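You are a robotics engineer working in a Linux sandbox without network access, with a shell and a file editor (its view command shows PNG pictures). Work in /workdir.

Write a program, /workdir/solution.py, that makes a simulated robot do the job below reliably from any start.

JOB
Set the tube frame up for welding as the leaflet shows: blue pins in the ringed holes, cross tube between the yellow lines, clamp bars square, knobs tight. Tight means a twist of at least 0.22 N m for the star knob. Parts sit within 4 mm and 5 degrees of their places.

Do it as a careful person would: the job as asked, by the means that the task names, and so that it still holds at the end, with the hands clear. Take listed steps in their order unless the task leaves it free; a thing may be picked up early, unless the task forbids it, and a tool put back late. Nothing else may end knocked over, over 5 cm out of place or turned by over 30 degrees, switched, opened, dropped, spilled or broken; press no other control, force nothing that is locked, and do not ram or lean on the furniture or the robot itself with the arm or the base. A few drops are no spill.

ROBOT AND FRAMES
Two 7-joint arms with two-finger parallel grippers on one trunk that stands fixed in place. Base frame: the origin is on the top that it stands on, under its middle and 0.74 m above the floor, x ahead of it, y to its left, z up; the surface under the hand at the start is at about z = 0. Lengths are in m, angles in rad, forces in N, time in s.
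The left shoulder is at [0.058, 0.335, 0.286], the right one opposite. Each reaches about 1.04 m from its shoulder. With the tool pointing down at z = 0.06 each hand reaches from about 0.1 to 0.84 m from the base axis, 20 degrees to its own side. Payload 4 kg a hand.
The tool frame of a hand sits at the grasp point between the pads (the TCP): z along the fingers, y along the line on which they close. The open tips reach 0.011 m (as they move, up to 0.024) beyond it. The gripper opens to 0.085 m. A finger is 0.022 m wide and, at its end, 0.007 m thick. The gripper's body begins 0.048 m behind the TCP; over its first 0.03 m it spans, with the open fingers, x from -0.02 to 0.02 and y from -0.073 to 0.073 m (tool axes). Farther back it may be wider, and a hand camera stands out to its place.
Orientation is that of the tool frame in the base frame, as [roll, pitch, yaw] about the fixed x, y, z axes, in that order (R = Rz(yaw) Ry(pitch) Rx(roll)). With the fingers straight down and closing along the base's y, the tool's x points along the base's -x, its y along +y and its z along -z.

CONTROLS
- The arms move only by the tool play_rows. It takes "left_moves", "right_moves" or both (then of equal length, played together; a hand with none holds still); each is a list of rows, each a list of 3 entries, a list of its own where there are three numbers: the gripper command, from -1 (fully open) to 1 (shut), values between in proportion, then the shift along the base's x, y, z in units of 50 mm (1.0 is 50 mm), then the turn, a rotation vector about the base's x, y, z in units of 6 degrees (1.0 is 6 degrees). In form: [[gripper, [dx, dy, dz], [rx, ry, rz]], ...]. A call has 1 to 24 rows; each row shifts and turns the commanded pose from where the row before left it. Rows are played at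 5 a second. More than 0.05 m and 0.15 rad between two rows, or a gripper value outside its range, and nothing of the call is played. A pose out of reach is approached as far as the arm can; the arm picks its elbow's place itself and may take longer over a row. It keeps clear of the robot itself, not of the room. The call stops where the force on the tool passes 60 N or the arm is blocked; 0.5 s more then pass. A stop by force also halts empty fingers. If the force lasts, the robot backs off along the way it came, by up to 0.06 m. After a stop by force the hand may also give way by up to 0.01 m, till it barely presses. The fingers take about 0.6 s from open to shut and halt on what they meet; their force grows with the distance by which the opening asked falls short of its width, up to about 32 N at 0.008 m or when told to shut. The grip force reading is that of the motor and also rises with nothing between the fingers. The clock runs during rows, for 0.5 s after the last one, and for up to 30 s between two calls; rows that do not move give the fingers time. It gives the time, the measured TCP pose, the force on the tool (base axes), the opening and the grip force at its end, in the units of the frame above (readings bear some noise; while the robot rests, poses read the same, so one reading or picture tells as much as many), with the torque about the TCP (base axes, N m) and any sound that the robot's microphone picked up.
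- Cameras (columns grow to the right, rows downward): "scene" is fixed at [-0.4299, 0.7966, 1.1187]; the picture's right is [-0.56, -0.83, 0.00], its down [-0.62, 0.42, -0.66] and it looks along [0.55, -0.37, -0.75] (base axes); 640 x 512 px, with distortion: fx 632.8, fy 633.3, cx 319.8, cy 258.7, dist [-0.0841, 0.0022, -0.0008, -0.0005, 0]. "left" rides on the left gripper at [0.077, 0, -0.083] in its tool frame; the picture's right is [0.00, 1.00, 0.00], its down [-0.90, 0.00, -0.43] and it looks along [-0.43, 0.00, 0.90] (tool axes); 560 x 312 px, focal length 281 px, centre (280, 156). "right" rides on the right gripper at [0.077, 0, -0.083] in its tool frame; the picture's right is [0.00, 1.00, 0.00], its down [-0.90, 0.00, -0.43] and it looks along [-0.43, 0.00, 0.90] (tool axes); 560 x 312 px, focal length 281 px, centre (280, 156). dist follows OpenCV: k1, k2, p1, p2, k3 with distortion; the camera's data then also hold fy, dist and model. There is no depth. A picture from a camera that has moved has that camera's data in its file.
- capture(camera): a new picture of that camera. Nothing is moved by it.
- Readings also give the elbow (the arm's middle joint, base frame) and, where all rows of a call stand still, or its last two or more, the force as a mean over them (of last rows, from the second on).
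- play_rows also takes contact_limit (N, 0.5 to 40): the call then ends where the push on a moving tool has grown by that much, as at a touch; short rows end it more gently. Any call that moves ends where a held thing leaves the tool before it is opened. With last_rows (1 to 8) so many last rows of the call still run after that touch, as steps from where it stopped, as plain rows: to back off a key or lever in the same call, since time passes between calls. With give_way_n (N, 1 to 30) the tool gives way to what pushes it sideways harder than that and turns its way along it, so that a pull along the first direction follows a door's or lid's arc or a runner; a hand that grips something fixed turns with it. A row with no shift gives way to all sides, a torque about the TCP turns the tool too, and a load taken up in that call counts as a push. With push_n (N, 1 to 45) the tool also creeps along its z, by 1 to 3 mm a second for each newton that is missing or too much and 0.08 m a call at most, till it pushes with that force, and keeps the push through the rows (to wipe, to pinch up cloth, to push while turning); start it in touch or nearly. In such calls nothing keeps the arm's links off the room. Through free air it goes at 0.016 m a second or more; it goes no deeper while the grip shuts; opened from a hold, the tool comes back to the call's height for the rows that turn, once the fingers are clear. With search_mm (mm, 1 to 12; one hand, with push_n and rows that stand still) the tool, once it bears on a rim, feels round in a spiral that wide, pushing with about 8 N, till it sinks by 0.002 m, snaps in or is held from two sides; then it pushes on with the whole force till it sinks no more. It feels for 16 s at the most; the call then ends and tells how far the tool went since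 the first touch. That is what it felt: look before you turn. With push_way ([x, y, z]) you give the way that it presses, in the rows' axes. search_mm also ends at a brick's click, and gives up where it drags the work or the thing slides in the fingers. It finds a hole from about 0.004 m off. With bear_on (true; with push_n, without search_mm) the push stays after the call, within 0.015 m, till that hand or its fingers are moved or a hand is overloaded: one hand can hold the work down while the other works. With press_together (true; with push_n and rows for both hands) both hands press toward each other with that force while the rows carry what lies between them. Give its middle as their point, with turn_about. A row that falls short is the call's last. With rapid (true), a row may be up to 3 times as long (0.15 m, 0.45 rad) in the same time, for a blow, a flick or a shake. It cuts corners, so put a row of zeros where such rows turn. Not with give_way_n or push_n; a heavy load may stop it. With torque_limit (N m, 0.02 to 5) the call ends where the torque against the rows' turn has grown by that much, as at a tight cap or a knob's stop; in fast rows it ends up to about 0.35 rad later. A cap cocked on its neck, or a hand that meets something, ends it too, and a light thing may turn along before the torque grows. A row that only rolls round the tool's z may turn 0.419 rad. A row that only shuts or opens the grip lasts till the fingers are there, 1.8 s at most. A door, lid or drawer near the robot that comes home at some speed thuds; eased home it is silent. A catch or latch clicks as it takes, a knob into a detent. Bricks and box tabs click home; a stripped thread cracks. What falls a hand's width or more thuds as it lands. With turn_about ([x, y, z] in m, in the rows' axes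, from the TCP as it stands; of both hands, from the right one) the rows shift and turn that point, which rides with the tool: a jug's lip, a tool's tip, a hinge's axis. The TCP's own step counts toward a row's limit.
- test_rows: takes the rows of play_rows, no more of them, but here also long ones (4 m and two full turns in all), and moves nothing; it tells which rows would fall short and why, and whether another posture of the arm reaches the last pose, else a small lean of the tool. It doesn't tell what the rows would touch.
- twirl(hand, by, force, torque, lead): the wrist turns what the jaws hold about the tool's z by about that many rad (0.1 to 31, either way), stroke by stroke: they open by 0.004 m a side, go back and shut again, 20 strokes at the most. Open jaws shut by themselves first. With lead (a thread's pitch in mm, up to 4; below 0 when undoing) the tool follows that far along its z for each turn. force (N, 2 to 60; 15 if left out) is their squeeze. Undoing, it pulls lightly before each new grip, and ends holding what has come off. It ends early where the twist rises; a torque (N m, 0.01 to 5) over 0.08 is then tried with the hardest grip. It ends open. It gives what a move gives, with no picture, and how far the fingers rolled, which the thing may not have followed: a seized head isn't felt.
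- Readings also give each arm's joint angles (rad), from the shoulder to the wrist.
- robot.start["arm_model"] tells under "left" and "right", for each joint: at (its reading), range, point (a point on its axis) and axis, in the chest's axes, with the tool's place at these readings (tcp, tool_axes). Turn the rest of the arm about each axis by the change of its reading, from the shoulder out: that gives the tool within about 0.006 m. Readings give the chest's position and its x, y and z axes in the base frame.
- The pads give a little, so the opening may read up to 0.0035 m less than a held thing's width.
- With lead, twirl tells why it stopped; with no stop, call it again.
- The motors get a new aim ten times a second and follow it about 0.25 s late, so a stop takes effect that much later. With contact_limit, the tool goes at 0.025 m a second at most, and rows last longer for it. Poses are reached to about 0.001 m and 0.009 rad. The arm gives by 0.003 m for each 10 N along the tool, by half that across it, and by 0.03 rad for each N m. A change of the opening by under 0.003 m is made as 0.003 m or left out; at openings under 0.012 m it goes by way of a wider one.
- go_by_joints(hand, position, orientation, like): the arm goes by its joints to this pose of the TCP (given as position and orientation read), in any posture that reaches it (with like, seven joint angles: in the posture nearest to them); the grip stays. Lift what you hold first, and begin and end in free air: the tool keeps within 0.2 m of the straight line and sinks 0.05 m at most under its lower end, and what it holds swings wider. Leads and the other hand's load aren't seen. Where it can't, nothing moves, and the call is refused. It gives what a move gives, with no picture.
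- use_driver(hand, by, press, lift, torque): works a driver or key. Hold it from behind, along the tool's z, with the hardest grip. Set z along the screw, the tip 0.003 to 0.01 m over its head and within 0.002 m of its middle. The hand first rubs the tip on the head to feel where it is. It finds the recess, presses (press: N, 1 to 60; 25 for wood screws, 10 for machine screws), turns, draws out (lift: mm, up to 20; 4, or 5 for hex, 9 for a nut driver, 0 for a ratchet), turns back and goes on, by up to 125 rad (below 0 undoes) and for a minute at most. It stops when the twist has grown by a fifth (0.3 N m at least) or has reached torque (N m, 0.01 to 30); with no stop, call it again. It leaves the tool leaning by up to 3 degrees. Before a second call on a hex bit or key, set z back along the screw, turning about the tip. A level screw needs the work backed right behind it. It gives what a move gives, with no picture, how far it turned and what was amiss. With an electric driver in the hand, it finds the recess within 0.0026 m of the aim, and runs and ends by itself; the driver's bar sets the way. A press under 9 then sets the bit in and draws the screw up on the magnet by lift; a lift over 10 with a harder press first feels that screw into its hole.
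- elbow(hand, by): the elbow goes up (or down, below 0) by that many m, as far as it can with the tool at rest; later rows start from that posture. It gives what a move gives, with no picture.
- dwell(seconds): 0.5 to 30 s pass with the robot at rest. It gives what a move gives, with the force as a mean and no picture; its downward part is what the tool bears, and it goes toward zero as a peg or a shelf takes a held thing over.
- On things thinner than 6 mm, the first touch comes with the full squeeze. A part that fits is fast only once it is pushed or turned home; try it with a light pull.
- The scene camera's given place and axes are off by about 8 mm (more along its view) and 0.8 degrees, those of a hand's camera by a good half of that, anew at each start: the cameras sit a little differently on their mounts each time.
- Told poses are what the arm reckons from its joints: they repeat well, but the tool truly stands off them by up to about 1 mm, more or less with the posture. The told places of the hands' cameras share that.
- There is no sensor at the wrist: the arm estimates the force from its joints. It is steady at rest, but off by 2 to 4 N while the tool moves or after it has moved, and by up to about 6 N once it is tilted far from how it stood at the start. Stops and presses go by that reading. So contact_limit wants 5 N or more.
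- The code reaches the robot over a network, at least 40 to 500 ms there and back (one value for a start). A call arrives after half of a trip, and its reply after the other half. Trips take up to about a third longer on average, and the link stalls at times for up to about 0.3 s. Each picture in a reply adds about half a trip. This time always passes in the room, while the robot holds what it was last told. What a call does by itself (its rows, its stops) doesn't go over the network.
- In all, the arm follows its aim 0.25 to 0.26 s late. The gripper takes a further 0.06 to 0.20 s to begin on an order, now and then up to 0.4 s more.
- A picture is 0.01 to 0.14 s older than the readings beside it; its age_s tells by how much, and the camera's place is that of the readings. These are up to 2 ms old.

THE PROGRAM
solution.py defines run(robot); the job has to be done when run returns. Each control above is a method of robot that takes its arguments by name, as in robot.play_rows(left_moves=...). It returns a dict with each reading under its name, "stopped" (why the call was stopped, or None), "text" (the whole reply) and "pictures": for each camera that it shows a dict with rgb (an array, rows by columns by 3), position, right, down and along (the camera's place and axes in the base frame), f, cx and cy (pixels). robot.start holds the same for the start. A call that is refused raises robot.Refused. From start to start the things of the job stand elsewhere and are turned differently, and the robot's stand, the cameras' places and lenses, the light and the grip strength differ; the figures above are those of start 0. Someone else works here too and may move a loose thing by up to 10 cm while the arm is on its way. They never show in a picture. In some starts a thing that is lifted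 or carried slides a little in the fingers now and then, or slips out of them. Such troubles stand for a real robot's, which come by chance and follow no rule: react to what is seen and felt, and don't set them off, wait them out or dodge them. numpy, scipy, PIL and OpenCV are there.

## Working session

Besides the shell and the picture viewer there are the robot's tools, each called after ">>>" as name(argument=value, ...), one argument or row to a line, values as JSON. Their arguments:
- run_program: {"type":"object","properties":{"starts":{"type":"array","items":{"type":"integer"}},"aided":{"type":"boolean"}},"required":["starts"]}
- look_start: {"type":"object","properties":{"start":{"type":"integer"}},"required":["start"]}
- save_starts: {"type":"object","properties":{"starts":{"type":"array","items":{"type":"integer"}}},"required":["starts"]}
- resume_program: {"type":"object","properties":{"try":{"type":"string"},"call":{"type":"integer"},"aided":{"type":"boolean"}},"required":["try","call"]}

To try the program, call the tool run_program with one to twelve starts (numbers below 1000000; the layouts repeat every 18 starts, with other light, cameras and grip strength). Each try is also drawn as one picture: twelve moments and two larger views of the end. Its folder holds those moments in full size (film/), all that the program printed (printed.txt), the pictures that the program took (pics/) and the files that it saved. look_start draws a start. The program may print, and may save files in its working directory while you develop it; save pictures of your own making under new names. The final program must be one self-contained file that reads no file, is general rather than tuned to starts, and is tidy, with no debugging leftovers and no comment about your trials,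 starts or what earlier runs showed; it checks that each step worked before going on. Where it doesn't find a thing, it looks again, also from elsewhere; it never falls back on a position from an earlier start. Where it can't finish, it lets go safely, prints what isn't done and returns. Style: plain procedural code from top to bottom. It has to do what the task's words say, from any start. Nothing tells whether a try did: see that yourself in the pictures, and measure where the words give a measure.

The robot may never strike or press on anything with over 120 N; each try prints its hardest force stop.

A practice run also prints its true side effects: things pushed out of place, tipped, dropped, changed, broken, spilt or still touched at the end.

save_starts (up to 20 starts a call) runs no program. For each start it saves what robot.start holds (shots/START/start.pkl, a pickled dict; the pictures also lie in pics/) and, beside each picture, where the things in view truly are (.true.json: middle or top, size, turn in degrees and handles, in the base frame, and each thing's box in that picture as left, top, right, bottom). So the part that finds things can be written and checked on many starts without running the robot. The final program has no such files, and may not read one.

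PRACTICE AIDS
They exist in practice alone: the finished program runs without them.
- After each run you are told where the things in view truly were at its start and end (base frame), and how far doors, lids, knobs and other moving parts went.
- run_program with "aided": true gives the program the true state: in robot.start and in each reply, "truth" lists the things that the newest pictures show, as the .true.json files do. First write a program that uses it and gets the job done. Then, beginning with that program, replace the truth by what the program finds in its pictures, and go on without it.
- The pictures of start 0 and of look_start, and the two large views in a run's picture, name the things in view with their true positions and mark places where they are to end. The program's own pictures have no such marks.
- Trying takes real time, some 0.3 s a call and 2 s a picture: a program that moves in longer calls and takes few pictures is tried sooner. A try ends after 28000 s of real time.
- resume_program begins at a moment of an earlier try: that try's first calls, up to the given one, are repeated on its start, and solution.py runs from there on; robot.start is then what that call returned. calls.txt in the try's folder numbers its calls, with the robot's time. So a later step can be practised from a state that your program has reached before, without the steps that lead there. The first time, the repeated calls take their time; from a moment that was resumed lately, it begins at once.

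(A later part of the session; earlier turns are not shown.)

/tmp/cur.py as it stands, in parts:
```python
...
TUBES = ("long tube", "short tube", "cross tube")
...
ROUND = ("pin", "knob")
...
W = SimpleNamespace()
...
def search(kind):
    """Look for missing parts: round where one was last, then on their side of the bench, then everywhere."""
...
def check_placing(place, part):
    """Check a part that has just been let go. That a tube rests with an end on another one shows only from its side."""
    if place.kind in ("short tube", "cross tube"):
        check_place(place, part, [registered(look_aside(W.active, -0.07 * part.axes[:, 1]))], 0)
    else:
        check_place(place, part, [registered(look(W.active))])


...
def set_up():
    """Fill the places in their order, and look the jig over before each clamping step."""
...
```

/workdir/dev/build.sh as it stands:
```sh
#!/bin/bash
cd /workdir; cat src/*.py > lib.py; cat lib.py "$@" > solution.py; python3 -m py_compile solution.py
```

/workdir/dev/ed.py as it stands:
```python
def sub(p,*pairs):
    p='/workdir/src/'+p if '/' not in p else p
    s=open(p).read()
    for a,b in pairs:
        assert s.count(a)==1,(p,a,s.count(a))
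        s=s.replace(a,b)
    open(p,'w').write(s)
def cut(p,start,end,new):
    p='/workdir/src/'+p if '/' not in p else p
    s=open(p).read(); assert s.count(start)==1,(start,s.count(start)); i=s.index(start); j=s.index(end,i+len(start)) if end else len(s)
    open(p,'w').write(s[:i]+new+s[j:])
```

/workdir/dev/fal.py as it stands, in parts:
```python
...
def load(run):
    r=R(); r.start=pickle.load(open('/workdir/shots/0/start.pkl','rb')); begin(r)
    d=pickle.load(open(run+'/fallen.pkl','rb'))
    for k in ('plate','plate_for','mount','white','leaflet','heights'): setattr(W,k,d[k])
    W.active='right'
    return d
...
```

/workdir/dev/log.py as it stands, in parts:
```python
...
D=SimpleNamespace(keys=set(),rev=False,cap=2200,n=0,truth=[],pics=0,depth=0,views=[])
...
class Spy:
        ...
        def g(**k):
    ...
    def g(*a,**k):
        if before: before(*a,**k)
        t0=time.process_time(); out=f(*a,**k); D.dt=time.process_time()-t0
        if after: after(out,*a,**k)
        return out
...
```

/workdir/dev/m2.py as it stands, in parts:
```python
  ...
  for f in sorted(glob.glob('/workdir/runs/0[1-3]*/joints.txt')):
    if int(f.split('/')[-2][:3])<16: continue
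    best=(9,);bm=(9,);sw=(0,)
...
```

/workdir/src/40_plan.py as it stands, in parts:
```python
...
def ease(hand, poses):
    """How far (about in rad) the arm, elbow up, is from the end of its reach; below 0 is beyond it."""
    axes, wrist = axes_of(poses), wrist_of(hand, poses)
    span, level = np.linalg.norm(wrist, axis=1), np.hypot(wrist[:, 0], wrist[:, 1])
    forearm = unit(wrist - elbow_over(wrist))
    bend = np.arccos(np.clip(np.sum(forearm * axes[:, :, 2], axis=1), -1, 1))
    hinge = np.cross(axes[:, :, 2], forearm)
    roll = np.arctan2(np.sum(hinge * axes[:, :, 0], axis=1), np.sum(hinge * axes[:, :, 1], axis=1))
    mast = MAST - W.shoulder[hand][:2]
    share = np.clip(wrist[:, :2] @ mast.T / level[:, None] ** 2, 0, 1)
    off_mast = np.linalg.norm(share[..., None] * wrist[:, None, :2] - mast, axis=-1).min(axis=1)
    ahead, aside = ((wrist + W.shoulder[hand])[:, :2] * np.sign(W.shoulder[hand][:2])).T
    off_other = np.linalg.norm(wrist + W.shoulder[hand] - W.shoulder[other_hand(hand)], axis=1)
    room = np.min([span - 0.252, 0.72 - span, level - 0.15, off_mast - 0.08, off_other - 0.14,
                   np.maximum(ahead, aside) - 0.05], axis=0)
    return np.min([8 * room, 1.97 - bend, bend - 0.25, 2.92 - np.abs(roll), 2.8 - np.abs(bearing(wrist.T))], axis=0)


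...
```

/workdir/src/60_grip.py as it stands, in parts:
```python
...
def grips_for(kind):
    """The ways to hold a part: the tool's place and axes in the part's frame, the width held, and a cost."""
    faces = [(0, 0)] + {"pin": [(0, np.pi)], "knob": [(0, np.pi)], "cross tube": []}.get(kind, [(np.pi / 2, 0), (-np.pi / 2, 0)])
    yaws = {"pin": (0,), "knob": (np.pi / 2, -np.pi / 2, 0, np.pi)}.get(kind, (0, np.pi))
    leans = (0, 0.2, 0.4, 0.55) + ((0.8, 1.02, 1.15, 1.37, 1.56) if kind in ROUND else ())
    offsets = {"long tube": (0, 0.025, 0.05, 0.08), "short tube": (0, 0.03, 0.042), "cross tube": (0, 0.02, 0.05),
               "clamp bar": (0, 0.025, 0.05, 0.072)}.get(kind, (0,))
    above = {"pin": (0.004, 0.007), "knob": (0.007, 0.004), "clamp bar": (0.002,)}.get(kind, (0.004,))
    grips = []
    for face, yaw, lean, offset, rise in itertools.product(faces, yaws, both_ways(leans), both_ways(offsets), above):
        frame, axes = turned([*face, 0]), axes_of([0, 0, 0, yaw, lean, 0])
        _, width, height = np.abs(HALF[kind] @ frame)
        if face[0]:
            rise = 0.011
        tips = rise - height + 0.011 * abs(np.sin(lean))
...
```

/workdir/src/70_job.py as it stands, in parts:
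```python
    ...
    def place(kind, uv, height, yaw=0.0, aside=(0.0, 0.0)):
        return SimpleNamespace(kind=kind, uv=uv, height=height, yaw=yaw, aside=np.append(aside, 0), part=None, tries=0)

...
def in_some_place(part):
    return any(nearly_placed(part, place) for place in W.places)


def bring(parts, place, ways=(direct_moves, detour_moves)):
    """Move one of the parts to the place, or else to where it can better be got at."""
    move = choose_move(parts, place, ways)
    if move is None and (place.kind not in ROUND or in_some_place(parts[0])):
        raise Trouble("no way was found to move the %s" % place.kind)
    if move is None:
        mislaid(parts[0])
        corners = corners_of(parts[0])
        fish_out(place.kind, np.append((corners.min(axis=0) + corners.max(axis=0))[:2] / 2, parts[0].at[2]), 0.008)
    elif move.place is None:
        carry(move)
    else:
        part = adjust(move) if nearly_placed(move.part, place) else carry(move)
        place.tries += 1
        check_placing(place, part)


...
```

```bash
cd /workdir/dev && export OMP_NUM_THREADS=1 OPENBLAS_NUM_THREADS=1; python3 - <<'E'
from ed import *
sub('40_plan.py',('level[:, None] ** 2, 0, 1)','level[:, None] ** 2, 0, 0.9)'))
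sub('60_grip.py',('''    leans = (0, 0.2, 0.4, 0.55) + ((0.8, 1.02, 1.15, 1.37, 1.56) if kind in ROUND else ())
''','''    leans = (0, 0.2, 0.4, 0.55) + ((0.8, 1.02, 1.15, 1.37, 1.56) if kind in ROUND else () if kind in TUBES else (0.1, 0.3))
'''),('(0, 0.025, 0.05, 0.072)}','(0, 0.025, 0.037, 0.05, 0.061, 0.072)}'))
E
cat ../src/*.py > /tmp/v2.py; python3 n3.py /tmp/v2.py;  python3 n4.py /tmp/v2.py | grep -A3 "0.016 "
```

```text
035_start110 [ 0.082 -0.16   0.005] own 8 /8 moved 27 /28 [(0.051, -0.2, 2.13)]
035_start110 [-0.06  -0.107  0.005] own 8 /8 moved 18 /28 [(-0.113, -0.14, -0.91), (-0.08, -0.195, -1.03), (-0.13, -0.094, -0.89), (-0.105, -0.082, -0.86)]
035_start112 [ 0.001 -0.148  0.005] own 8 /8 moved 26 /28 [(0.034, -0.156, -1.13), (0.035, -0.187, -1.15)]
035_start112 [-0.081 -0.173  0.005] own 8 /8 moved 26 /28 [(-0.101, -0.256, 2.22), (-0.081, -0.267, 2.25)]
035_start113 [ 0.103 -0.164  0.005] own 8 /8 moved 28 /28 []
035_start113 [ 0.117 -0.251  0.005] own 8 /8 moved 28 /28 []
035_start114 [-0.025 -0.161  0.005] own 8 /8 moved 28 /28 []
035_start114 [-0.117 -0.189  0.005] own 8 /8 moved 27 /28 [(-0.142, -0.272, 2.3)]
035_start115 [ 0.02  -0.189  0.005] own 8 /8 moved 28 /28 []
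035_start115 [-0.075 -0.229  0.005] own 8 /8 moved 26 /28 [(-0.002, -0.194, 1.76), (0.005, -0.192, 1.7)]
035_start116 [-0.052 -0.201  0.005] own 8 /8 moved 26 /28 [(-0.08, -0.247, -0.73), (-0.083, -0.242, -0.81)]
035_start116 [ 0.048 -0.173  0.005] own 8 /8 moved 28 /28 []
0 0.016 6
   [-0.0326 -0.144   0.0272 -0.9322  0.2    -0.    ] 1.51 0.33 ease [0.0898] tall 0.004 way True True bar room 0.0057
   [-0.0326 -0.144   0.0272 -0.9322  0.2    -0.    ] 1.51 0.33 ease [0.0898] tall 0.004 way True True bar room 0.0057
   [-0.0209 -0.1597  0.0276 -0.9322  0.3    -0.    ] 0.74 2.5 ease [0.1879] tall 0.0108 way True True bar room 0.0057
--
0.001 0.016 6
   [-0.0326 -0.143   0.0272 -0.9322  0.2    -0.    ] 1.64 0.33 ease [0.0921] tall 0.003 way True True bar room 0.0048
   [-0.0326 -0.143   0.0272 -0.9322  0.2    -0.    ] 1.64 0.33 ease [0.0921] tall 0.003 way True True bar room 0.0048
   [-0.0209 -0.1587  0.0276 -0.9322  0.3    -0.    ] 0.75 2.5 ease [0.1902] tall 0.0098 way True True bar room 0.0048
--
0.002 0.016 6
   [-0.0326 -0.142   0.0272 -0.9322  0.2    -0.    ] 1.77 0.33 ease [0.0944] tall 0.002 way True True bar room 0.0039
   [-0.0326 -0.142   0.0272 -0.9322  0.2    -0.    ] 1.77 0.33 ease [0.0944] tall 0.002 way True True bar room 0.0039
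   [-0.0209 -0.1577  0.0276 -0.9322  0.3    -0.    ] 0.76 2.5 ease [0.1925] tall 0.0088 way True True bar room 0.0039
--
0.003 0.016 4
   [-0.0209 -0.1567  0.0276 -0.9322  0.3    -0.    ] 0.78 2.5 ease [0.1948] tall 0.0078 way True True bar room 0.003
   [-0.0209 -0.1567  0.0276 -0.9322  0.3    -0.    ] 0.78 2.5 ease [0.1948] tall 0.0078 way True True bar room 0.003
   [-0.026  -0.1498  0.0272 -0.9322  0.2    -0.    ] 1.03 2.4 ease [0.0679] tall 0.0093 way True True bar room 0.003
--
0.005 0.016 4
   [-0.026  -0.1478  0.0272 -0.9322  0.2    -0.    ] 1.09 2.4 ease [0.0725] tall 0.0073 way True True bar room 0.0013
   [-0.026  -0.1478  0.0272 -0.9322  0.2    -0.    ] 1.09 2.4 ease [0.0725] tall 0.0073 way True True bar room 0.0013
   [-0.0209 -0.1547  0.0276 -0.9322  0.3    -0.    ] 1.01 2.5 ease [0.1994] tall 0.0058 way True True bar room 0.0013
--
0.008 0.016 4
   [-0.0195 -0.1536  0.0272 -0.9322  0.2    -0.    ] 1.02 2.46 ease [0.0464] tall 0.0131 way True True bar room -0.0013
   [-0.0195 -0.1536  0.0272 -0.9322  0.2    -0.    ] 1.02 2.46 ease [0.0464] tall 0.0131 way True True bar room -0.0013
   [-0.026  -0.1448  0.0272 -0.9322  0.2    -0.    ] 1.49 2.4 ease [0.0795] tall 0.0043 way True True bar room -0.0013
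```

```bash
cd /workdir/dev && python3 - <<'E'
from ed import *
sub('70_job.py',('''    if move is None and (place.kind not in ROUND or in_some_place(parts[0])):
''','''    if move is None and (place.kind not in ROUND or in_some_place(parts[0])):
        for part in parts:
            part.sure = False
'''))
E
cat ../runs/035_*/keys.txt | cut -d' ' -f2- | cut -d: -f1 | sort | uniq -c | sort -n | head -50; grep -c LEAN ../runs/035_*/printed.txt; sed -i "s/if int(f.split('\/')\[-2\]\[:3\])<16/if int(f.split('\/')[-2][:3])<int(__import__('sys').argv[1])/; s/0\[1-3\]\*/0*/" m2.py; python3 m2.py 35
```

```text
      1 left hand would fall short
      1 stopped in row 14 (right hand)
      1 stopped in row 7 (left hand)
      1 stopped in row 7 (right hand)
      1 the right tool went since the first touch
      2 stopped in row 17 (left hand)
      2 stopped in row 5 (left hand)
      3 stopped in row 19 (right hand)
      3 the left tool went since the first touch
      7 stopped in row 14 (left hand)
     11 fingers rolled
     11 strokes
     12 chest axes
     12 chest position
     12 every row is in reach
     12 left hand out of reach, approached as far as the arm can
     12 left joints allow a turn about the tool's z of
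     12 left_elbow
     12 left_finger_force
     12 left_finger_gap
     12 left_force
     12 left_ft_torque
     12 left_joint angles
     12 left_mean force
     12 left_orientation
     12 left_position
     12 pictures
     12 right hand out of reach, approached as far as the arm can
     12 right joints allow a turn about the tool's z of
     12 right_elbow
     12 right_finger_force
     12 right_finger_gap
     12 right_force
     12 right_ft_torque
     12 right_joint angles
     12 right_mean force
     12 right_orientation
     12 right_position
     12 stopped
     12 t
     12 taken
     12 text
     12 truth
../runs/035_start100/printed.txt:0
../runs/035_start110/printed.txt:0
../runs/035_start111/printed.txt:0
../runs/035_start112/printed.txt:0
../runs/035_start113/printed.txt:0
../runs/035_start114/printed.txt:0
../runs/035_start115/printed.txt:0
../runs/035_start116/printed.txt:0
../runs/035_start117/printed.txt:0
../runs/035_start74/printed.txt:0
../runs/035_start90/printed.txt:0
../runs/035_start91/printed.txt:0
035_start100 10 sh 0.24 147 left -0.152 | post 0.179 91 left 0.625 | sw 0.972 457 left
035_start110 2 sh 0.179 434 left -0.318 | post 0.095 460 right -0.614 | sw 1.22 540 left
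035_start111 3 sh 0.194 147 right -0.192 | post 0.189 24 right 0.731 | sw 0.972 65 left
035_start112 4 sh 0.193 231 left 0.044 | post 0.14 397 right -1.101 | sw 1.555 51 right
035_start113 5 sh 0.151 477 left -0.003 | post 0.128 452 left 0.761 | sw 1.194 542 left
035_start114 6 sh 0.144 645 left -0.269 | post 0.083 510 left 0.735 | sw 1.288 655 left
035_start115 7 sh 0.146 565 left -0.003 | post 0.099 494 right -0.161 | sw 1.197 551 left
035_start116 8 sh 0.147 461 left -0.286 | post 0.109 420 right -0.25 | sw 1.227 531 left
035_start117 9 sh 0.231 449 left -0.136 | post 0.188 86 left 0.695 | sw 0.929 65 left
035_start74 2 sh 0.178 514 left -0.365 | post 0.095 588 right -0.401 | sw 1.229 656 left
035_start90 0 sh 0.187 171 right 0.066 | post 0.143 600 right 0.595 | sw 0.939 504 left
035_start91 1 sh 0.258 364 left -0.295 | post 0.211 24 right 0.752 | sw 0.949 284 left
```

```bash
cd /workdir && grep -h "in hand" runs/035_*/printed.txt | grep tube | sed 's/ at \[.*| err/ err/' | cut -c1-130 | awk '{print}' | grep -v long; grep -n "not gripped" -B8 -A8 runs/035_start117/printed.txt | cut -c1-200
```

```text
[353 457s p56]   in hand [0.7 0.1 0. ] turn [ 0. -0.  0.]  short tube err [-0.7  0.1 -0.1] mm tilt 1 yaw -13.0
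[388 510s p59]   in hand [ 1.4  0.1 -0. ] turn [ 0. -0.  0.]  short tube err [-1.6  0.5  0.1] mm tilt 0 yaw 167.0
[419 556s p62]   in hand [ 0.3 -0.   0. ] turn [-0.  0. -0.]  cross tube err [ 0.4 -0.3 -0.4] mm tilt 0 yaw 167.0
[343 477s p53]   in hand [0.7 0.2 0. ] turn [ 0.  0. -0.]  short tube err [-0.1 -1.4 -0.6] mm tilt 0 yaw -56.0
[371 517s p56]   in hand [0.2 0.1 0. ] turn [ 0. -0.  0.]  short tube err [-0.1 -0.9  0.1] mm tilt 0 yaw 125.0
[402 556s p60]   in hand [-0.8 -0.   0. ] turn [ 0.  0. -0.]  cross tube err [ 0.6 -1.7  3.9] mm tilt 7 yaw -56.0
[346 460s p56]   in hand [ 0.2 -0.1 -0. ] turn [-0.  -0.1 -0. ]  short tube err [ 0.8 -0.2  0.8] mm tilt 1 yaw 7.0
[368 490s p59]   in hand [0. 0. 0.] turn [0. 0. 0.] NOT SEEN short tube err [ 0.5 -0.6 -0.4] mm tilt 0 yaw -173.0
[393 524s p62]   in hand [1.  0.1 0. ] turn [-0.  0. -0.]  cross tube err [ 1.1 -0.4 -0.1] mm tilt 1 yaw -173.0
[317 463s p52]   in hand [-0.6 -0.   0. ] turn [-0.  0.  0.]  short tube err [-0.9 -0.4 -0.4] mm tilt 0 yaw -58.0
[341 496s p55]   in hand [0.7 0.  0. ] turn [-0. -0.  0.]  short tube err [ 0.9 -1.3  0.8] mm tilt 0 yaw 123.0
[368 532s p58]   in hand [-0.4 -0.   0. ] turn [ 0. -0.  0.]  cross tube err [-0.3  0.1  0.5] mm tilt 1 yaw -57.0
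[351 478s p53]   in hand [ 0.5 -0.   0. ] turn [-0.  0.  0.]  short tube err [ 0.4 -0.3 -0.7] mm tilt 0 yaw -31.0
[376 511s p56]   in hand [0.8 0.1 0. ] turn [ 0. -0.  0.]  short tube err [ 0.7 -1.1  0.2] mm tilt 0 yaw 149.0
[397 541s p59]   in hand [1.  0.2 0. ] turn [ 0.  0. -0.]  cross tube err [ 0.4 -0.1  0. ] mm tilt 1 yaw -31.0
[422 585s p61]   in hand [ 0.3 -0.   0. ] turn [-0.  0.  0.]  short tube err [ 0.5  0.6 -0.3] mm tilt 0 yaw -46.0
[451 621s p64]   in hand [ 1.2 -0.1 -0. ] turn [-0. -0. -0.]  short tube err [ 0.3 -0.3  0.2] mm tilt 0 yaw 134.0
[476 653s p67]   in hand [ 0.8 -0.  -0. ] turn [-0.  -0.2 -0. ]  cross tube err [-0.6  0.8 -0.5] mm tilt 0 yaw 134.0
[376 558s p61]   in hand [1.4 0.  0. ] turn [-0. -0. -0.]  short tube err [ 0.7 -1.1 -0.2] mm tilt 1 yaw -49.0
[400 591s p64]   in hand [ 0.3 -0.   0. ] turn [-0. -0.  0.]  short tube err [ 0.2 -0.8  0.4] mm tilt 1 yaw 131.0
[427 629s p67]   in hand [ 0.6 -0.   0. ] turn [ 0.  0. -0.]  cross tube err [-0.3 -1.  -0.3] mm tilt 0 yaw -49.0
[314 404s p50]   in hand [ 0.4  0.1 -0. ] turn [0.  0.  0.1]  short tube err [ 0.1 -0.7 -0.1] mm tilt 0 yaw -42.0
[342 438s p53]   in hand [ 0.9 -0.   0. ] turn [-0. -0.  0.]  short tube err [ 1.2 -1.  -0.1] mm tilt 0 yaw 138.0
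[367 468s p56]   in hand [-0.4  0.1  0. ] turn [0. 0. 0.]  cross tube err [-0.  -0.6  0.4] mm tilt 0 yaw 138.0
[341 538s p54]   in hand [ 0.6 -0.  -0. ] turn [ 0. -0.  0.]  short tube err [-1.2  0.1 -0.2] mm tilt 0 yaw -5.0
[372 589s p57]   in hand [2.2 0.1 0. ] turn [ 0. -0. -0.]  short tube err [ 2.7 -0.4 -0.4] mm tilt 1 yaw 175.0
[425 672s p63]   in hand [-0.2  0.1 -0. ] turn [0.  0.  0.1]  cross tube err [ 0.1  0.1 -0.4] mm tilt 0 yaw 175.0
[414 642s p66]   in hand [ 0.6 -0.   0. ] turn [-0.  0. -0.]  short tube err [ 1.2 -1.7 -0.5] mm tilt 0 yaw -55.0
[436 675s p69]   in hand [-2.  0.  0.] turn [-0. -0.  0.]  short tube err [-0.7  0.8  2.7] mm tilt 4 yaw 125.0
[468 721s p73]   in hand [ 0.6 -0.1  0. ] turn [-0. -0. -0.]  cross tube err [ 0.6 -0.4 -0.4] mm tilt 0 yaw -56.0
[357 504s p59]   in hand [ 0.8 -0.  -0. ] turn [-0. -0. -0.]  short tube err [-1.   0.  -0.4] mm tilt 1 yaw 12.0
[412 581s p65]   in hand [0. 0. 0.] turn [0. 0. 0.] NOT SEEN short tube err [-0.8 -0.1  0. ] mm tilt 1 yaw -168.0
[437 615s p68]   in hand [ 0.4  0.2 -0.1] turn [ 0.  -0.2  0.1]  cross tube err [ 0.4  0.1 -0. ] mm tilt 0 yaw -168.0
[294 470s p50]   in hand [ 1.2 -0.   0. ] turn [-0. -0. -0.]  short tube err [ 1.9 -0.9  0.1] mm tilt 0 yaw -13.0
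[318 509s p53]   in hand [-1.2  0.1  0. ] turn [0. 0. 0.]  short tube err [-0.9  0.5  0.4] mm tilt 0 yaw 168.0
[338 542s p56]   in hand [ 0.2  0.1 -0. ] turn [-0.  -0.2 -0. ]  cross tube err [0.5 0.  0.5] mm tilt 0 yaw 168.0
85-[353 554s p55] MOVE short tube (-0.1275, 0) left cost 0.51 pick [ 0.4261  0.4421  0.0295 -1.493   0.2     0.    ] put [0.4123 0.2307 0.0655 3.0566 0.2    0.    ] play 0.016 direct cpu 0.0
86-[363 574s p56]   again short tube at [0.43   0.3957 0.01  ] yaw 94.5 up 1.000 q0.89 s1.00 sure | err [ 1.  -0.3  0. ] mm tilt 0 yaw -85.0
87-[368 581s p56]   picked gap 0.02 held [-0.0408  0.      0.0279]
88-[372 589s p57]   in hand [2.2 0.1 0. ] turn [ 0. -0. -0.]  short tube at [0.3697 0.2346 0.1166] yaw -4.9 up 1.000 q0.00 s0.00 | err [ 2.7 -0.4 -0.4] mm tilt 1 yaw 175.0
89-[378 599s p57]   lowered [ 0.   0.4 -0.4  0.1  3.   1.5] [-2.3, 1.1, 3.4]
90-[383 604s p58]   check OK [0.  0.1 0.  2.5] short tube at [0.3669 0.2344 0.046 ] yaw -5.0 up 1.000 q0.88 s0.33 sure | err [ 2.9 -0.6  0. ] mm tilt 0 yaw 175.0
91-[383 604s p58] MOVE cross tube (0, 0) left cost 0.14 pick [ 0.6253  0.376   0.0295 -1.1769  0.2     0.    ] put [0.3596 0.1072 0.0655 3.0566 0.2    0.    ] play 0.016 direct cpu 0.1
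92-[390 615s p59]   again cross tube at [0.6275 0.3729 0.01  ] yaw 112.4 up 1.000 q0.90 s1.00 sure | err [ 0.5 -0.1  0. ] mm tilt 0 yaw -67.0
93:Trouble: the cross tube was not gripped.
94-[398 625s p59] recover left [ 0.6259  0.3769  0.0296 -1.1746  0.199   0.0004] 0.0
95-[400 629s p59] examine cross tube at [0.6275 0.3729 0.01  ] yaw 112.4 up 1.000 q0.90 s1.00 | err [-67.5 -26.1   0. ] mm tilt 0 yaw -62.0
96-[409 645s p61]    -> cross tube at [0.6952 0.3984 0.01  ] yaw -62.3 up 1.000 q0.95 s0.95 sure | err [ 0.2 -0.6 -0. ] mm tilt 0 yaw -62.0
97-[409 645s p61] MOVE cross tube (0, 0) left cost 0.33 pick [ 0.6952  0.3984  0.0278  2.0547 -0.     -0.    ] put [ 0.3561  0.1075  0.0638 -0.085  -0.      0.    ] play 0.016 direct cpu 0.2
98-[413 653s p62]   again cross tube at [0.6956 0.3987 0.01  ] yaw -62.2 up 1.000 q0.95 s0.95 sure | err [ 0.6 -0.3  0. ] mm tilt 0 yaw -62.0
99-[419 661s p62]   picked gap 0.02 held [-0.0006  0.      0.0183]
100-[425 672s p63]   in hand [-0.2  0.1 -0. ] turn [0.  0.  0.1]  cross tube at [0.3571 0.1081 0.1146] yaw -5.0 up 1.000 q0.00 s0.00 | err [ 0.1  0.1 -0.4] mm tilt 0 yaw 175.0
101-[429 680s p63]   lowered [ 1.  -0.9 -0.1 -1.6  4.9  0.3] [1.5, -0.8, 4.6]
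```

```bash
cd /workdir && cat dev/mkresume.py; grep -n "MOVE cross" -A12 runs/031_start110/printed.txt | cut -c1-220; grep -n "MOVE cross" -A12 runs/025_start74/printed.txt | cut -c1-220; sed -n '398,410p' runs/031_start110/calls.txt | cut -c1-150; ls runs/025_start74 | head -40
```

```text
# usage: mkresume.py 020_start73:444 ...   -> dev/resume_gen.py (append after dev/log.py)
import sys,base64
S=[base64.b64encode(open('/workdir/runs/%s/state_%s.pkl'%tuple(a.split(':')),'rb').read()).decode() for a in sys.argv[1:]]
open('/workdir/dev/resume_gen.py','w').write('''
import base64
STATES=%r
def _run(robot):
    begin(robot)
    ds=[pickle.loads(gzip.decompress(base64.b64decode(s))) for s in STATES]
    d=min(ds,key=lambda d:sum(np.linalg.norm(np.subtract(d['now'][h+'_position'],robot.start[h+'_position'])) for h in HANDS))
    for k,v in d.items():
        if k not in ('now','truth'): setattr(W,k,v)
    D.cap=W.now['t']+700; D.kind=next(p.kind for p in W.places if p.part is None)
    set_up(); attempt(review,True); attempt(park,W.active)
_fill=fill
def fill(place):
    if D.kind=='pin' and place.kind!='pin': raise SystemExit('pins done')
    return _fill(place)
'''%S)
98:[377 506s p60] MOVE cross tube (0, 0) left cost 1.48 pick [ 0.7983  0.1177  0.0302 -2.8736 -0.4     0.    ] put [ 0.4011  0.1506  0.0662 -0.9693 -0.4    -0.    ] play 0.016 direct cpu 0.1
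99-[381 512s p61]   again cross tube at [0.7868 0.1142 0.01  ] yaw -164.7 up 1.000 q0.96 s0.92 sure | err [-0.2 -0.8  0. ] mm tilt 0 yaw -165.0
100-[389 521s p61]   picked gap 0.0199 held [-0.0193  0.      0.0127]
101-[397 533s p62]   in hand [ 9.5 -0.2  6.1] turn [ 0.  -9.9 -0.1]  cross tube at [0.4021 0.1485 0.1151] yaw 124.6 up 0.985 q0.00 s0.00 | err [-6.9  9.5 -1.9] mm tilt 0 yaw -56.0
102-[403 542s p62]   lowered [ 0.1  0.4  2.5 -0.9 -7.8 -1.3] [-2.7, 0.6, 0.3]
103-[406 545s p63]   check OK [0.  0.7 0.  5.4] cross tube at [0.4075 0.1401 0.046 ] yaw -55.8 up 1.000 q0.89 s0.57 sure | err [ -7.5   9.1 -11. ] mm tilt 9 yaw -56.0
104-[406 545s p63] review
105-[414 555s p65] MOVE clamp bar [-0.075  0.   ] left cost 1.64 pick [ 0.101  -0.1882  0.0279  2.1689  0.4    -0.    ] put [0.4892 0.1546 0.0839 2.1723 0.4    0.    ] play 0.016 direct cpu 0.1
106-[418 560s p66]   again clamp bar at [ 0.0811 -0.1591  0.005 ] yaw 124.1 up 1.000 q1.00 s1.00 sure | err [-0.9 -0.1  0. ] mm tilt 0 yaw -146.0
107-[424 567s p66]   picked gap 0.0279 held [-0.0227  0.      0.0352]
108-[428 573s p67]   in hand [-0.2  0.1  0. ] turn [-0.   0.2 -0.1]  clamp bar at [0.4697 0.1834 0.1304] yaw 124.6 up 1.000 q0.00 s0.00 | err [-0.3  0.4  0.4] mm tilt 0 yaw -145.0
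109-[433 581s p67]   lowered [ 0.3  0.2  0.   3.5 -1.3  0.2] [-4.3, 2.8, 4.5]
110-[436 584s p68]   check OK [1.  0.3 0.  5.7] clamp bar at [0.4702 0.1819 0.061 ] yaw -55.2 up 1.000 q0.89 s0.73 sure | err [ 0.2 -1.1 -0. ] mm tilt 0 yaw -145.0
114:[455 709s p72] MOVE cross tube (0, 0) left cost 1.49 pick [ 0.799   0.1181  0.0302 -2.8668 -0.4     0.    ] put [ 0.4018  0.1504  0.0662 -0.9677 -0.4     0.    ] play 0.016 direct cpu 0.1
115-[459 716s p73]   again cross tube at [0.7876 0.1144 0.01  ] yaw -164.6 up 1.000 q0.96 s1.00 sure | err [ 0.6 -0.6 -0. ] mm tilt 0 yaw -165.0
116-[464 723s p73]   picked gap 0.02 held [-0.0188  0.      0.0141]
117-[472 735s p74]   in hand [ 9.3 -0.2  0.3] turn [  0.  -10.8  -0.1]  cross tube at [0.4034 0.1478 0.1195] yaw -55.5 up 0.982 q0.00 s0.00 | err [-4.6  6.8  3.5] mm tilt 0 yaw -56.0
118-[480 746s p74]    text play_rows the left tool went since the first touch: [-0.0002, 0.0067, -0.0023]
119-[481 765s p74]   lowered [ -0.1   6.8   4.4  68.2 -11.   -0.1] [-0.7, -1.1, -0.3]
120-[487 773s p76]   check BAD [ 5.8  3.8  4.4 68.2] cross tube at [0.4086 0.1472 0.0504] yaw -51.5 up 1.000 q0.75 s0.51 | err [-5.4  6.2 -5.6] mm tilt 9 yaw -52.0
121-[487 773s p76] examine cross tube at [0.4086 0.1472 0.0504] yaw -51.5 up 1.000 q0.75 s0.51 | err [-5.4  6.2 -5.6] mm tilt 9 yaw -52.0
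122-[493 778s p78]    -> cross tube at [0.4144 0.14   0.0562] yaw -51.1 up 0.987 q0.91 s1.00 sure | err [ 0.4 -1.   0.2] mm tilt 9 yaw -52.0
123:[493 778s p78] MOVE cross tube (0, 0) left cost 0.15 pick [ 0.4142  0.1393  0.076   2.2547  0.0416 -0.0267] put [0.4108 0.1373 0.0655 2.1739 0.2    0.    ] play 0.016 direct cpu 0.0
124-[498 786s p79]   again cross tube at [0.4147 0.1394 0.0562] yaw -51.5 up 0.987 q0.91 s1.00 sure | err [ 0.7 -1.6  0.2] mm tilt 9 yaw -52.0
125-[502 792s p79]   picked gap 0.02 held [0.0004 0.     0.0199]
126-[506 796s p80]   in hand [-0.1  0.   0. ] turn [0. 0. 0.]  cross tube at [0.4089 0.1404 0.1157] yaw 124.6 up 1.000 q0.00 s0.00 | err [ 0.9 -0.6 -0.3] mm tilt 1 yaw -55.0
127-[511 805s p80]   lowered [ 0.3  0.1 -0.1  2.6  0.9  1.6] [-1.6, -0.3, 5.6]
128-[514 808s p81]   check OK [ 0.5  0.3  0.  31.9] cross tube at [0.4083 0.1405 0.046 ] yaw -53.6 up 1.000 q0.95 s0.73 sure | err [ 0.3 -0.5  0. ] mm tilt 0 yaw -55.0
129-[514 808s p81] examine clamp bar at [-0.0603 -0.1076  0.005 ] yaw -53.4 up 1.000 q0.81 s0.98 | err [-0.3 -0.6  0. ] mm tilt 0 yaw -143.0
130-[524 823s p83]    -> clamp bar at [ 0.0816 -0.1608  0.005 ] yaw 124.2 up 1.000 q0.88 s1.00 sure | err [-0.4 -1.8  0. ] mm tilt 0 yaw -146.0
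131-[524 823s p83]    -> clamp bar at [-0.0602 -0.1081  0.005 ] yaw -53.3 up 1.000 q0.99 s0.96 sure | err [-0.2 -1.1  0. ] mm tilt 0 yaw -143.0
132-[524 823s p83] review
133-[535 837s p86]   check OK [0.  0.1 0.  9.9] cross tube at [0.4087 0.1402 0.046 ] yaw -54.9 up 1.000 q0.62 s0.68 sure | err [ 0.7 -0.8  0. ] mm tilt 0 yaw -55.0
134-[535 837s p86] MOVE clamp bar [-0.075  0.   ] left cost 1.66 pick [ 0.1009 -0.1891  0.0279  2.1676  0.4    -0.    ] put [0.49   0.1546 0.0839 2.1739 0.4    0.    ] play 0.016 direct cpu 0.1
135-[539 843s p87]   again clamp bar at [ 0.0814 -0.1604  0.005 ] yaw 124.2 up 1.000 q0.88 s1.00 sure | err [-0.6 -1.4  0. ] mm tilt 0 yaw -146.0
398 533.2 s test_rows
399 534.8 s play_rows
400 535.8 s play_rows
401 536.8 s play_rows
402 540.6 s play_rows
403 542.0 s play_rows
404 543.2 s play_rows
405 544.8 s play_rows
406 544.9 s capture
407 545.2 s test_rows
408 547.2 s play_rows
409 547.3 s capture
410 547.5 s test_rows
calls.txt
film
film.png
joints.txt
pics
printed.txt
solution.py
state_122.pkl
state_148.pkl
state_172.pkl
state_187.pkl
state_194.pkl
state_218.pkl
state_240.pkl
state_267.pkl
state_280.pkl
state_306.pkl
state_320.pkl
state_332.pkl
state_357.pkl
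state_366.pkl
state_394.pkl
state_423.pkl
state_428.pkl
state_436.pkl
state_455.pkl
state_487.pkl
state_493.pkl
state_514.pkl
state_524.pkl
state_535.pkl
state_554.pkl
state_580.pkl
state_597.pkl
state_622.pkl
state_641.pkl
state_668.pkl
state_688.pkl
state_712.pkl
state_728.pkl
```

```bash
cd /workdir && python3 dev/mkresume.py 031_start110:406 035_start112:420 && python3 - <<'E'
s=open('dev/resume_gen.py').read()
s=s.replace("    set_up(); attempt","    pl=W.places[10]\n    if W.places[11].part is None: check_placing(pl,pl.part)\n    D.cap=W.now['t']+200\n    set_up(); attempt")
open('dev/resume_gen.py','w').write(s)
E
dev/build.sh dev/log.py dev/resume_gen.py
```

```text
(no output)
```

>>> resume_program(
  try="031_start110",
  call=406,
  aided=true,
)

```text
start 110: the program ran to its end; ended at 794 s after 133 calls; force stops 0; side effects: none; picture: runs/036_start110/film.png
truly, at the start (base frame, m): stop pin middle [0.189, 0.032, 0.025], turned -135.0 degrees; stop pin middle [0.148, -0.009, 0.025], turned -135.0 degrees; stop pin middle [0.107, -0.05, 0.025], turned -135.0 degrees; stop pin middle [0.232, -0.01, 0.025], turned -135.0 degrees; stop pin middle [0.191, -0.051, 0.025], turned -135.0 degrees; stop pin middle [0.15, -0.092, 0.025], turned -135.0 degrees; long mitred tube middle [0.747, 0.398, 0.01], turned -54.0 degrees; short mitred tube middle [0.664, 0.272, 0.01], turned -149.0 degrees; clamp bar middle [0.082, -0.159, 0.005], turned -146.0 degrees; long mitred tube middle [0.896, 0.379, 0.01], turned -33.0 degrees; short mitred tube middle [0.702, 0.216, 0.01], turned -152.0 degrees; clamp bar middle [-0.06, -0.107, 0.005], turned -143.0 degrees; cross tube middle [0.787, 0.115, 0.01], turned -165.0 degrees;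 star knob middle [0.254, -0.12, 0.012], turned -143.0 degrees; star knob middle [0.205, -0.236, 0.012], turned -112.0 degrees; leaflet middle [0.554, -0.072, 0.133], turned -149.0 degrees
truly, at the end (base frame, m): stop pin middle [0.434, 0.28, 0.039], turned -76.0 degrees; stop pin middle [0.269, 0.167, 0.039], turned -112.0 degrees; stop pin middle [0.285, 0.055, 0.039], turned -124.0 degrees; stop pin middle [0.547, 0.115, 0.039], turned -100.0 degrees; stop pin middle [0.532, 0.226, 0.039], turned -79.0 degrees; long mitred tube middle [0.453, 0.077, 0.046], turned 35.0 degrees; short mitred tube middle [0.513, 0.214, 0.046], turned 125.0 degrees; clamp bar middle [0.47, 0.183, 0.061], turned -146.0 degrees; long mitred tube middle [0.364, 0.205, 0.046], turned -146.0 degrees; short mitred tube middle [0.303, 0.068, 0.046], turned -55.0 degrees; clamp bar middle [0.347, 0.098, 0.061], turned -145.0 degrees; cross tube middle [0.409, 0.14, 0.046], turned -55.0 degrees; star knob middle [0.469, 0.185, 0.083], turned 125.0 degrees; star knob middle [0.205, -0.236, 0.012], turned -112.0 degrees; leaflet middle [0.554, -0.072, 0.133], turned -149.0 degrees; beech pin block middle [0.169, -0.03, 0.011], turned -135.0 degrees
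```

>>> resume_program(
  try="035_start112",
  call=420,
  aided=true,
)

```text
start 112: the program ran to its end; ended at 828 s after 106 calls; force stops 0; side effects: none; picture: runs/037_start112/film.png
truly, at the start (base frame, m): stop pin middle [0.201, -0.069, 0.025], turned -164.0 degrees; stop pin middle [0.145, -0.086, 0.025], turned -164.0 degrees; stop pin middle [0.089, -0.102, 0.025], turned -164.0 degrees; stop pin middle [0.217, -0.127, 0.025], turned -164.0 degrees; stop pin middle [0.162, -0.143, 0.025], turned -164.0 degrees; stop pin middle [0.106, -0.159, 0.025], turned -164.0 degrees; long mitred tube middle [0.742, 0.316, 0.01], turned -56.0 degrees; short mitred tube middle [0.631, 0.274, 0.01], turned -167.0 degrees; clamp bar middle [0.001, -0.147, 0.005], turned -154.0 degrees; long mitred tube middle [0.806, 0.387, 0.01], turned 144.0 degrees; short mitred tube middle [0.649, 0.188, 0.01], turned -139.0 degrees; clamp bar middle [-0.08, -0.172, 0.005], turned -129.0 degrees; cross tube middle [0.707, 0.148, 0.01], turned -146.0 degrees; star knob middle [0.344, -0.199, 0.012], turned -120.0 degrees; star knob middle [0.187, -0.28, 0.012], turned -161.0 degrees; leaflet middle [0.583, -0.082, 0.133], turned -148.0 degrees
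truly, at the end (base frame, m): stop pin middle [0.329, -0.027, 0.039], turned -131.0 degrees; stop pin middle [0.221, 0.142, 0.039], turned -177.0 degrees; stop pin middle [0.486, 0.191, 0.039], turned -109.0 degrees; stop pin middle [0.497, 0.08, 0.039], turned -109.0 degrees; stop pin middle [0.233, 0.029, 0.039], turned -133.0 degrees; long mitred tube middle [0.401, 0.046, 0.046], turned 33.0 degrees; short mitred tube middle [0.466, 0.18, 0.046], turned 123.0 degrees; clamp bar middle [0.296, 0.07, 0.061], turned -148.0 degrees; long mitred tube middle [0.317, 0.176, 0.046], turned -147.0 degrees; short mitred tube middle [0.253, 0.042, 0.046], turned -57.0 degrees; clamp bar middle [0.423, 0.151, 0.061], turned -147.0 degrees; cross tube middle [0.36, 0.11, 0.046], turned -57.0 degrees; star knob middle [0.421, 0.152, 0.083], turned 135.0 degrees; star knob middle [0.187, -0.28, 0.012], turned -161.0 degrees; leaflet middle [0.589, -0.088, 0.133], turned -146.0 degrees; beech pin block middle [0.153, -0.114, 0.011], turned -164.0 degrees
```

```bash
cd /workdir && for d in runs/036* runs/037*; do echo == $d; grep -v "^ *$\|^  File\|^    " $d/printed.txt | cut -c1-210 | head -32; done
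```

```text
== runs/036_start110
[3 547s p1]   check BAD [0.  0.7 0.  5.4] cross tube at [0.4075 0.1401 0.046 ] yaw -55.8 up 1.000 q0.87 s0.31 | err [ -7.5   9.1 -11. ] mm tilt 9 yaw -56.0
[3 547s p1] examine cross tube at [0.4075 0.1401 0.046 ] yaw -55.8 up 1.000 q0.87 s0.31 | err [ -7.5   9.1 -11. ] mm tilt 9 yaw -56.0
[13 563s p3]    -> cross tube at [0.4147 0.1312 0.0554] yaw -55.3 up 0.989 q1.00 s0.70 sure | err [-0.3  0.2 -1.6] mm tilt 9 yaw -56.0
[13 563s p3] review
[19 570s p5] MOVE cross tube (0, 0) left cost 0.12 pick [ 0.4148  0.1305  0.0752  2.1807  0.0524 -0.0189] put [0.41   0.1375 0.0655 2.1723 0.2    0.    ] play 0.016 direct cpu 0.1
[23 574s p6]   again cross tube at [0.4164 0.1288 0.0554] yaw -56.0 up 0.989 q1.00 s0.70 sure | err [ 1.4 -2.2 -1.6] mm tilt 9 yaw -56.0
[28 580s p6]   picked gap 0.0199 held [0.0003 0.     0.0197]
[32 583s p7]   in hand [-2.8  0.3 -0. ] turn [ 0. -0. -0.]  cross tube at [0.4065 0.1434 0.1165] yaw 124.4 up 1.000 q0.00 s0.00 | err [-0.5  0.4 -1.5] mm tilt 1 yaw -55.0
[35 589s p7]   lowered [ 0.2 -0.9 -1.  -1.6 12.6 -0.6] [-2.5, -0.1, 4.4]
[40 594s p8]   check OK [0.  0.3 0.  6.8] cross tube at [0.4083 0.1406 0.046 ] yaw -55.1 up 1.000 q0.71 s0.46 sure | err [-0.7  0.6 -0. ] mm tilt 0 yaw -55.0
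[40 594s p8] review
[47 600s p10]   check OK [0.  0.4 0.  1.6] cross tube at [0.4077 0.1402 0.046 ] yaw -55.4 up 1.000 q0.70 s0.70 sure | err [-1.3  0.2  0. ] mm tilt 0 yaw -55.0
[47 600s p10] MOVE clamp bar [-0.075  0.   ] left cost 0.63 pick [ 0.0817 -0.1599  0.0254  2.1689 -0.     -0.    ] put [ 0.4699  0.1829  0.0814  2.1723 -0.      0.    ] play 0.016 direct cpu 0.2
[51 607s p11]   again clamp bar at [ 0.0814 -0.1596  0.005 ] yaw 124.1 up 1.000 q1.00 s1.00 sure | err [-0.6 -0.6  0. ] mm tilt 0 yaw -146.0
[55 612s p11]   picked gap 0.0279 held [-0.0001  0.      0.021 ]
[59 618s p12]   in hand [-0.7  0.  -0. ] turn [0. 0. 0.]  clamp bar at [0.4687 0.1839 0.1296] yaw -55.4 up 1.000 q0.00 s0.00 | err [-0.3 -0.1 -0.4] mm tilt 1 yaw -145.0
[63 625s p12]   lowered [ 0.2 -0.6  0.  -1.2  2.  -0.4] [-3.1, 1.6, 2.5]
[66 628s p13]   check OK [0.6 0.4 0.  3.7] clamp bar at [0.4699 0.1822 0.061 ] yaw -55.8 up 1.000 q0.91 s1.00 sure | err [-0.1 -0.8 -0. ] mm tilt 0 yaw -146.0
[66 628s p13] MOVE clamp bar [0.075 0.   ] right cost 2.00 pick [-0.0326 -0.144   0.0272 -0.9313  0.2     0.    ] put [ 0.3723  0.0607  0.0832 -0.9668  0.2    -0.    ] play 0.016 direct cpu 0.3
[80 656s p14]   again clamp bar at [-0.0601 -0.1067  0.005 ] yaw 126.9 up 1.000 q0.89 s0.98 sure | err [-0.1  0.3  0. ] mm tilt 0 yaw -143.0
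[84 660s p14]   picked gap 0.0279 held [0.0493 0.     0.0137]
[90 672s p15]   in hand [2.8 0.3 0. ] turn [ 0. -0.  0.]  clamp bar at [0.3449 0.1012 0.1296] yaw -55.4 up 1.000 q0.00 s0.00 | err [-2.1  3.2  4.6] mm tilt 6 yaw -145.0
[97 680s p15]    stop play_rows stopped in row 3 (right hand): it sank and bears again, or is held from two sides; the commanded pose is now the measured one
[97 680s p15]    text play_rows the right tool went since the first touch: [-0.0012, 0.0017, -0.0204] stopped in row 3 (right hand): it sank and bears again, or is held from two sides; the commanded pose is now
[98 684s p15]   lowered [-0.3  2.5 -1.3 -2.  -4.9 -1.7] [-3.7, 0.5, 2.6]
[101 688s p16]   check OK [0.7 0.4 0.  3. ] clamp bar at [0.3471 0.098  0.061 ] yaw -55.2 up 1.000 q1.00 s0.57 sure | err [0.1 0.  0. ] mm tilt 0 yaw -145.0
[101 688s p16] review
[107 693s p18] MOVE knob [-0.075  0.   ] left cost 0.11 pick [ 0.2538 -0.1181  0.0289 -2.1767 -0.      0.    ] put [ 0.4685  0.1826  0.0949 -1.362  -0.      0.    ] play 0.016 direct cpu 0.6
[117 712s p19]   again knob at [ 0.2547 -0.1193  0.012 ] yaw 0.6 up 1.000 q1.00 s1.00 sure | err [ 0.7  0.7 -0. ] mm tilt 0 yaw -143.0
[121 718s p19]   picked gap 0.042 held [0.0001 0.0014 0.0167]
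[125 723s p20]   in hand [-0.2 -0.1  0. ] turn [-0.  0.  0.]  knob at [0.4698 0.183  0.1483] yaw -168.4 up 1.000 q0.00 s0.00 | err [-0.2  0.  -0.7] mm tilt 1 yaw -96.0
[132 731s p20]   lowered [-0.2 -0.1 -1.6  3.9 -2.1 -1.5] [-4.6, 0.9, 2.7]
== runs/037_start112
[0 615s p0] review
[6 621s p2]   check OK [ 0.   0.2  0.  11.8] cross tube at [0.3594 0.1107 0.046 ] yaw -56.7 up 1.000 q0.75 s0.70 sure | err [-0.6  0.7 -0. ] mm tilt 0 yaw -57.0
[6 621s p2] MOVE clamp bar [0.075 0.   ] right cost 1.51 pick [ 0.019  -0.1845  0.0279 -1.1129  0.4    -0.    ] put [ 0.318   0.0359  0.0839 -1.0021  0.4    -0.    ] play 0.016 direct cpu 0.1
[10 627s p3]   again clamp bar at [ 0.0013 -0.1473  0.005 ] yaw -63.8 up 1.000 q1.00 s1.00 sure | err [ 0.3 -0.3  0. ] mm tilt 0 yaw -154.0
[14 632s p3]   picked gap 0.0279 held [0.0467 0.     0.0062]
[17 634s p3]    stop play_rows stopped in row 14 (right hand): the held thing left the tool; the commanded pose is now the measured one
Trouble: the clamp bar slipped out of the right hand.
[17 638s p3] recover right [ 0.2956  0.0178  0.1518 -1.0086  0.396  -0.0006] 0.0
[19 640s p3] search clamp bar
[25 648s p5] examine clamp bar at [ 0.1891 -0.0278  0.024 ] yaw 138.4 up 0.980 q0.99 s0.81 | err [0.1 0.2 1. ] mm tilt 13 yaw -133.0
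[34 660s p7]    -> clamp bar at [ 0.1887 -0.0281  0.0233] yaw 138.4 up 0.976 q0.97 s1.00 sure | err [-0.3 -0.1  0.3] mm tilt 13 yaw -133.0
[34 660s p7] review
[40 666s p9]   check OK [ 0.   0.2  0.  10.8] cross tube at [0.3594 0.1107 0.046 ] yaw -56.8 up 1.000 q0.79 s0.70 sure | err [-0.6  0.7 -0. ] mm tilt 0 yaw -57.0
[40 666s p9] MOVE clamp bar [0.075 0.   ] right cost 0.47 pick [ 0.1687 -0.0077  0.0384  2.4158 -0.1968  0.0956] put [ 0.2826  0.0913  0.0814  2.1395 -0.      0.    ] play 0.016 direct cpu 0.2
[48 681s p10]   again clamp bar at [ 0.1886 -0.028   0.0233] yaw 138.6 up 0.976 q0.97 s1.00 sure | err [-0.4  0.   0.3] mm tilt 13 yaw -133.0
[52 687s p10]   picked gap 0.0279 held [ 0.0252 -0.      0.0214]
[56 691s p11]   in hand [-1.   0.2 -0. ] turn [ 0.  -0.1  0. ]  clamp bar at [0.2961 0.0702 0.1304] yaw -57.3 up 1.000 q0.00 s0.00 | err [0.1 0.2 0.4] mm tilt 2 yaw -147.0
[62 701s p11]   lowered [ 0.3 -0.3  0.4 -2.4 -2.7 -6.7] [0.8, -2.8, 3.9]
[65 704s p12]   check OK [2.3 0.3 0.  2.7] clamp bar at [0.297  0.0682 0.061 ] yaw -57.6 up 1.000 q0.95 s0.68 sure | err [ 1.  -1.8  0. ] mm tilt 0 yaw -148.0
[65 704s p12] review
[72 712s p14] MOVE knob [-0.075  0.   ] left cost 0.11 pick [ 0.345  -0.1995  0.0289  0.7235  0.     -0.    ] put [ 0.4237  0.1502  0.0949  1.3547 -0.      0.    ] play 0.016 direct cpu 0.6
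[79 726s p14]   plainly right [-0.768, 0.305, 0.058, 1.353, -0.024, 1.485, -2.272]
[87 740s p15]   again knob at [ 0.3443 -0.1989  0.012 ] yaw 24.0 up 1.000 q1.00 s1.00 sure | err [ 0.3  0.1 -0. ] mm tilt 0 yaw -120.0
[95 750s p15]   picked gap 0.042 held [0.0001 0.0014 0.0161]
[99 757s p16]   in hand [0.5 0.2 0. ] turn [0. 0. 0.]  knob at [0.4215 0.1506 0.1478] yaw -12.5 up 1.000 q0.00 s0.00 | err [-0.5  0.6 -0.2] mm tilt 0 yaw -84.0
[105 765s p16]   lowered [-0.2 -0.1 -1.6  2.7  1.5  1.5] [0.3, -0.7, 3.5]
[106 765s p16]    text twirl fingers rolled: 14.992 strokes: 6
Traceback (most recent call last):
SystemExit: cap
[107 828s p16] END cpu 4
```

```bash
cd /workdir/dev && cat > n5.py <<'E'
import glob,re,numpy as np,sys,collections
kind=sys.argv[1]
rows=[]
for f in sorted(glob.glob('/workdir/runs/0*/printed.txt')):
    run=f.split('/')[-2]
    if int(run[:3])<14: continue
    L=open(f).read().split('\n')
    for i,l in enumerate(L):
        if 'MOVE '+kind in l:
            blk=[]
            for m in L[i+1:]:
                if 'MOVE' in m: break
                blk.append(m)
            t='\n'.join(blk); g=re.search(r'picked gap \S+ held \[(.*?)\]',t)
            if not g or 'DROP' in t: continue
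            h=np.array(g[1].split(),float); p=np.array(re.search(r'pick \[(.*?)\]',l)[1].split(),float)
            off=h[0]*np.cos(p[4])-h[2]*np.sin(p[4])
            ih=re.search(r'in hand.*tilt (\d+)',t)
            rows.append((round(off,3),round(p[4],2),run,'SLIP' if 'slipped' in t else '',ih and ih[1],p[:3]))
for r in sorted(rows,key=lambda r:r[0]):
    if abs(r[0])>float(sys.argv[2]) or r[3] or (r[4] and int(r[4])>2): print(*r)
print(len(rows))
E
python3 n5.py 'clamp bar' 0.034; cat > n6.py <<'E'
import glob,gzip,pickle,sys
for d in sys.argv[1:]:
    last=None; out=[]
    for n in sorted(int(f.split('_')[-1][:-4]) for f in glob.glob(d+'/state_*.pkl')):
        t=[t for t in pickle.load(gzip.open(f'{d}/state_{n}.pkl'))['truth'] if t['name']=='leaflet']
        if t and (t[0]['centre'],t[0]['yaw'])!=last: last=(t[0]['centre'],t[0]['yaw']); out.append((n,*last))
    print(d.split('/')[-1],out)
E
python3 n6.py ../runs/03[567]_*
```

```text
-0.063 0.55 025_start76  29 [ 0.0388 -0.1257  0.0277]
-0.059 0.4 025_start80 SLIP None [ 0.1542 -0.2388  0.0279]
-0.055 0.2 015_start23  0 [ 0.1671 -0.2804  0.0272]
-0.055 0.2 016_start41  0 [ 0.1636 -0.2773  0.0272]
-0.054 0.2 015_start23 SLIP None [ 0.164  -0.2769  0.0272]
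-0.035 0.4 025_start74  8 [ 0.1009 -0.1891  0.0279]
-0.035 0.4 031_start110  0 [ 0.101  -0.1882  0.0279]
-0.026 0.0 017_start53  180 [ 0.362  -0.2672  0.0254]
-0.005 0.2 035_start74  5 [ 0.261  -0.0401  0.044 ]
-0.004 0.2 017_start46 SLIP None [ 0.3347 -0.4799  0.0272]
-0.004 0.2 031_start90 SLIP None [ 0.4582 -0.32    0.0272]
-0.0 0.03 017_start50  4 [ 0.3392 -0.1766  0.0416]
-0.0 -0.0 024_start67  174 [0.4133 0.0486 0.0814]
0.0 -0.0 035_start74 SLIP None [ 0.0814 -0.16    0.0254]
0.015 0.4 016_start42  5 [-0.1088 -0.2025  0.0279]
0.041 0.4 016_start40  1 [ 0.0191 -0.184   0.0279]
0.041 0.4 037_start112 SLIP None [ 0.019  -0.1845  0.0279]
0.042 0.34 025_start76  3 [ 0.0271 -0.1231  0.0453]
0.045 0.2 025_start74 SLIP None [-0.0329 -0.1448  0.0272]
0.045 0.2 025_start74  0 [-0.0286 -0.1428  0.0272]
0.045 0.2 031_start110  6 [-0.0326 -0.144   0.0272]
0.046 0.2 016_start38  3 [-0.0337 -0.1442  0.0272]
0.046 0.2 035_start74  0 [-0.033  -0.1446  0.0272]
0.046 0.2 036_start110  6 [-0.0326 -0.144   0.0272]
0.047 0.2 035_start110  0 [-0.0326 -0.144   0.0272]
96
035_start100 [(85, [0.656, -0.029, 0.133], -101.0)]
035_start110 [(89, [0.554, -0.072, 0.133], -149.0)]
035_start111 [(82, [0.625, 0.279, 0.133], -84.0)]
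035_start112 [(134, [0.583, -0.082, 0.133], -148.0)]
035_start113 [(92, [0.675, 0.06, 0.133], -116.0)]
035_start114 [(104, [0.578, -0.09, 0.133], -137.0)]
035_start115 [(89, [0.524, -0.111, 0.133], -133.0)]
035_start116 [(94, [0.595, -0.057, 0.133], -135.0)]
035_start117 [(133, [0.667, 0.071, 0.133], -94.0)]
035_start74 [(89, [0.554, -0.072, 0.133], -149.0)]
035_start90 [(122, [0.577, 0.331, 0.133], -78.0)]
035_start91 [(110, [0.683, 0.105, 0.133], -98.0)]
036_start110 [(3, [0.554, -0.072, 0.133], -149.0)]
037_start112 [(6, [0.583, -0.082, 0.133], -148.0)]
```

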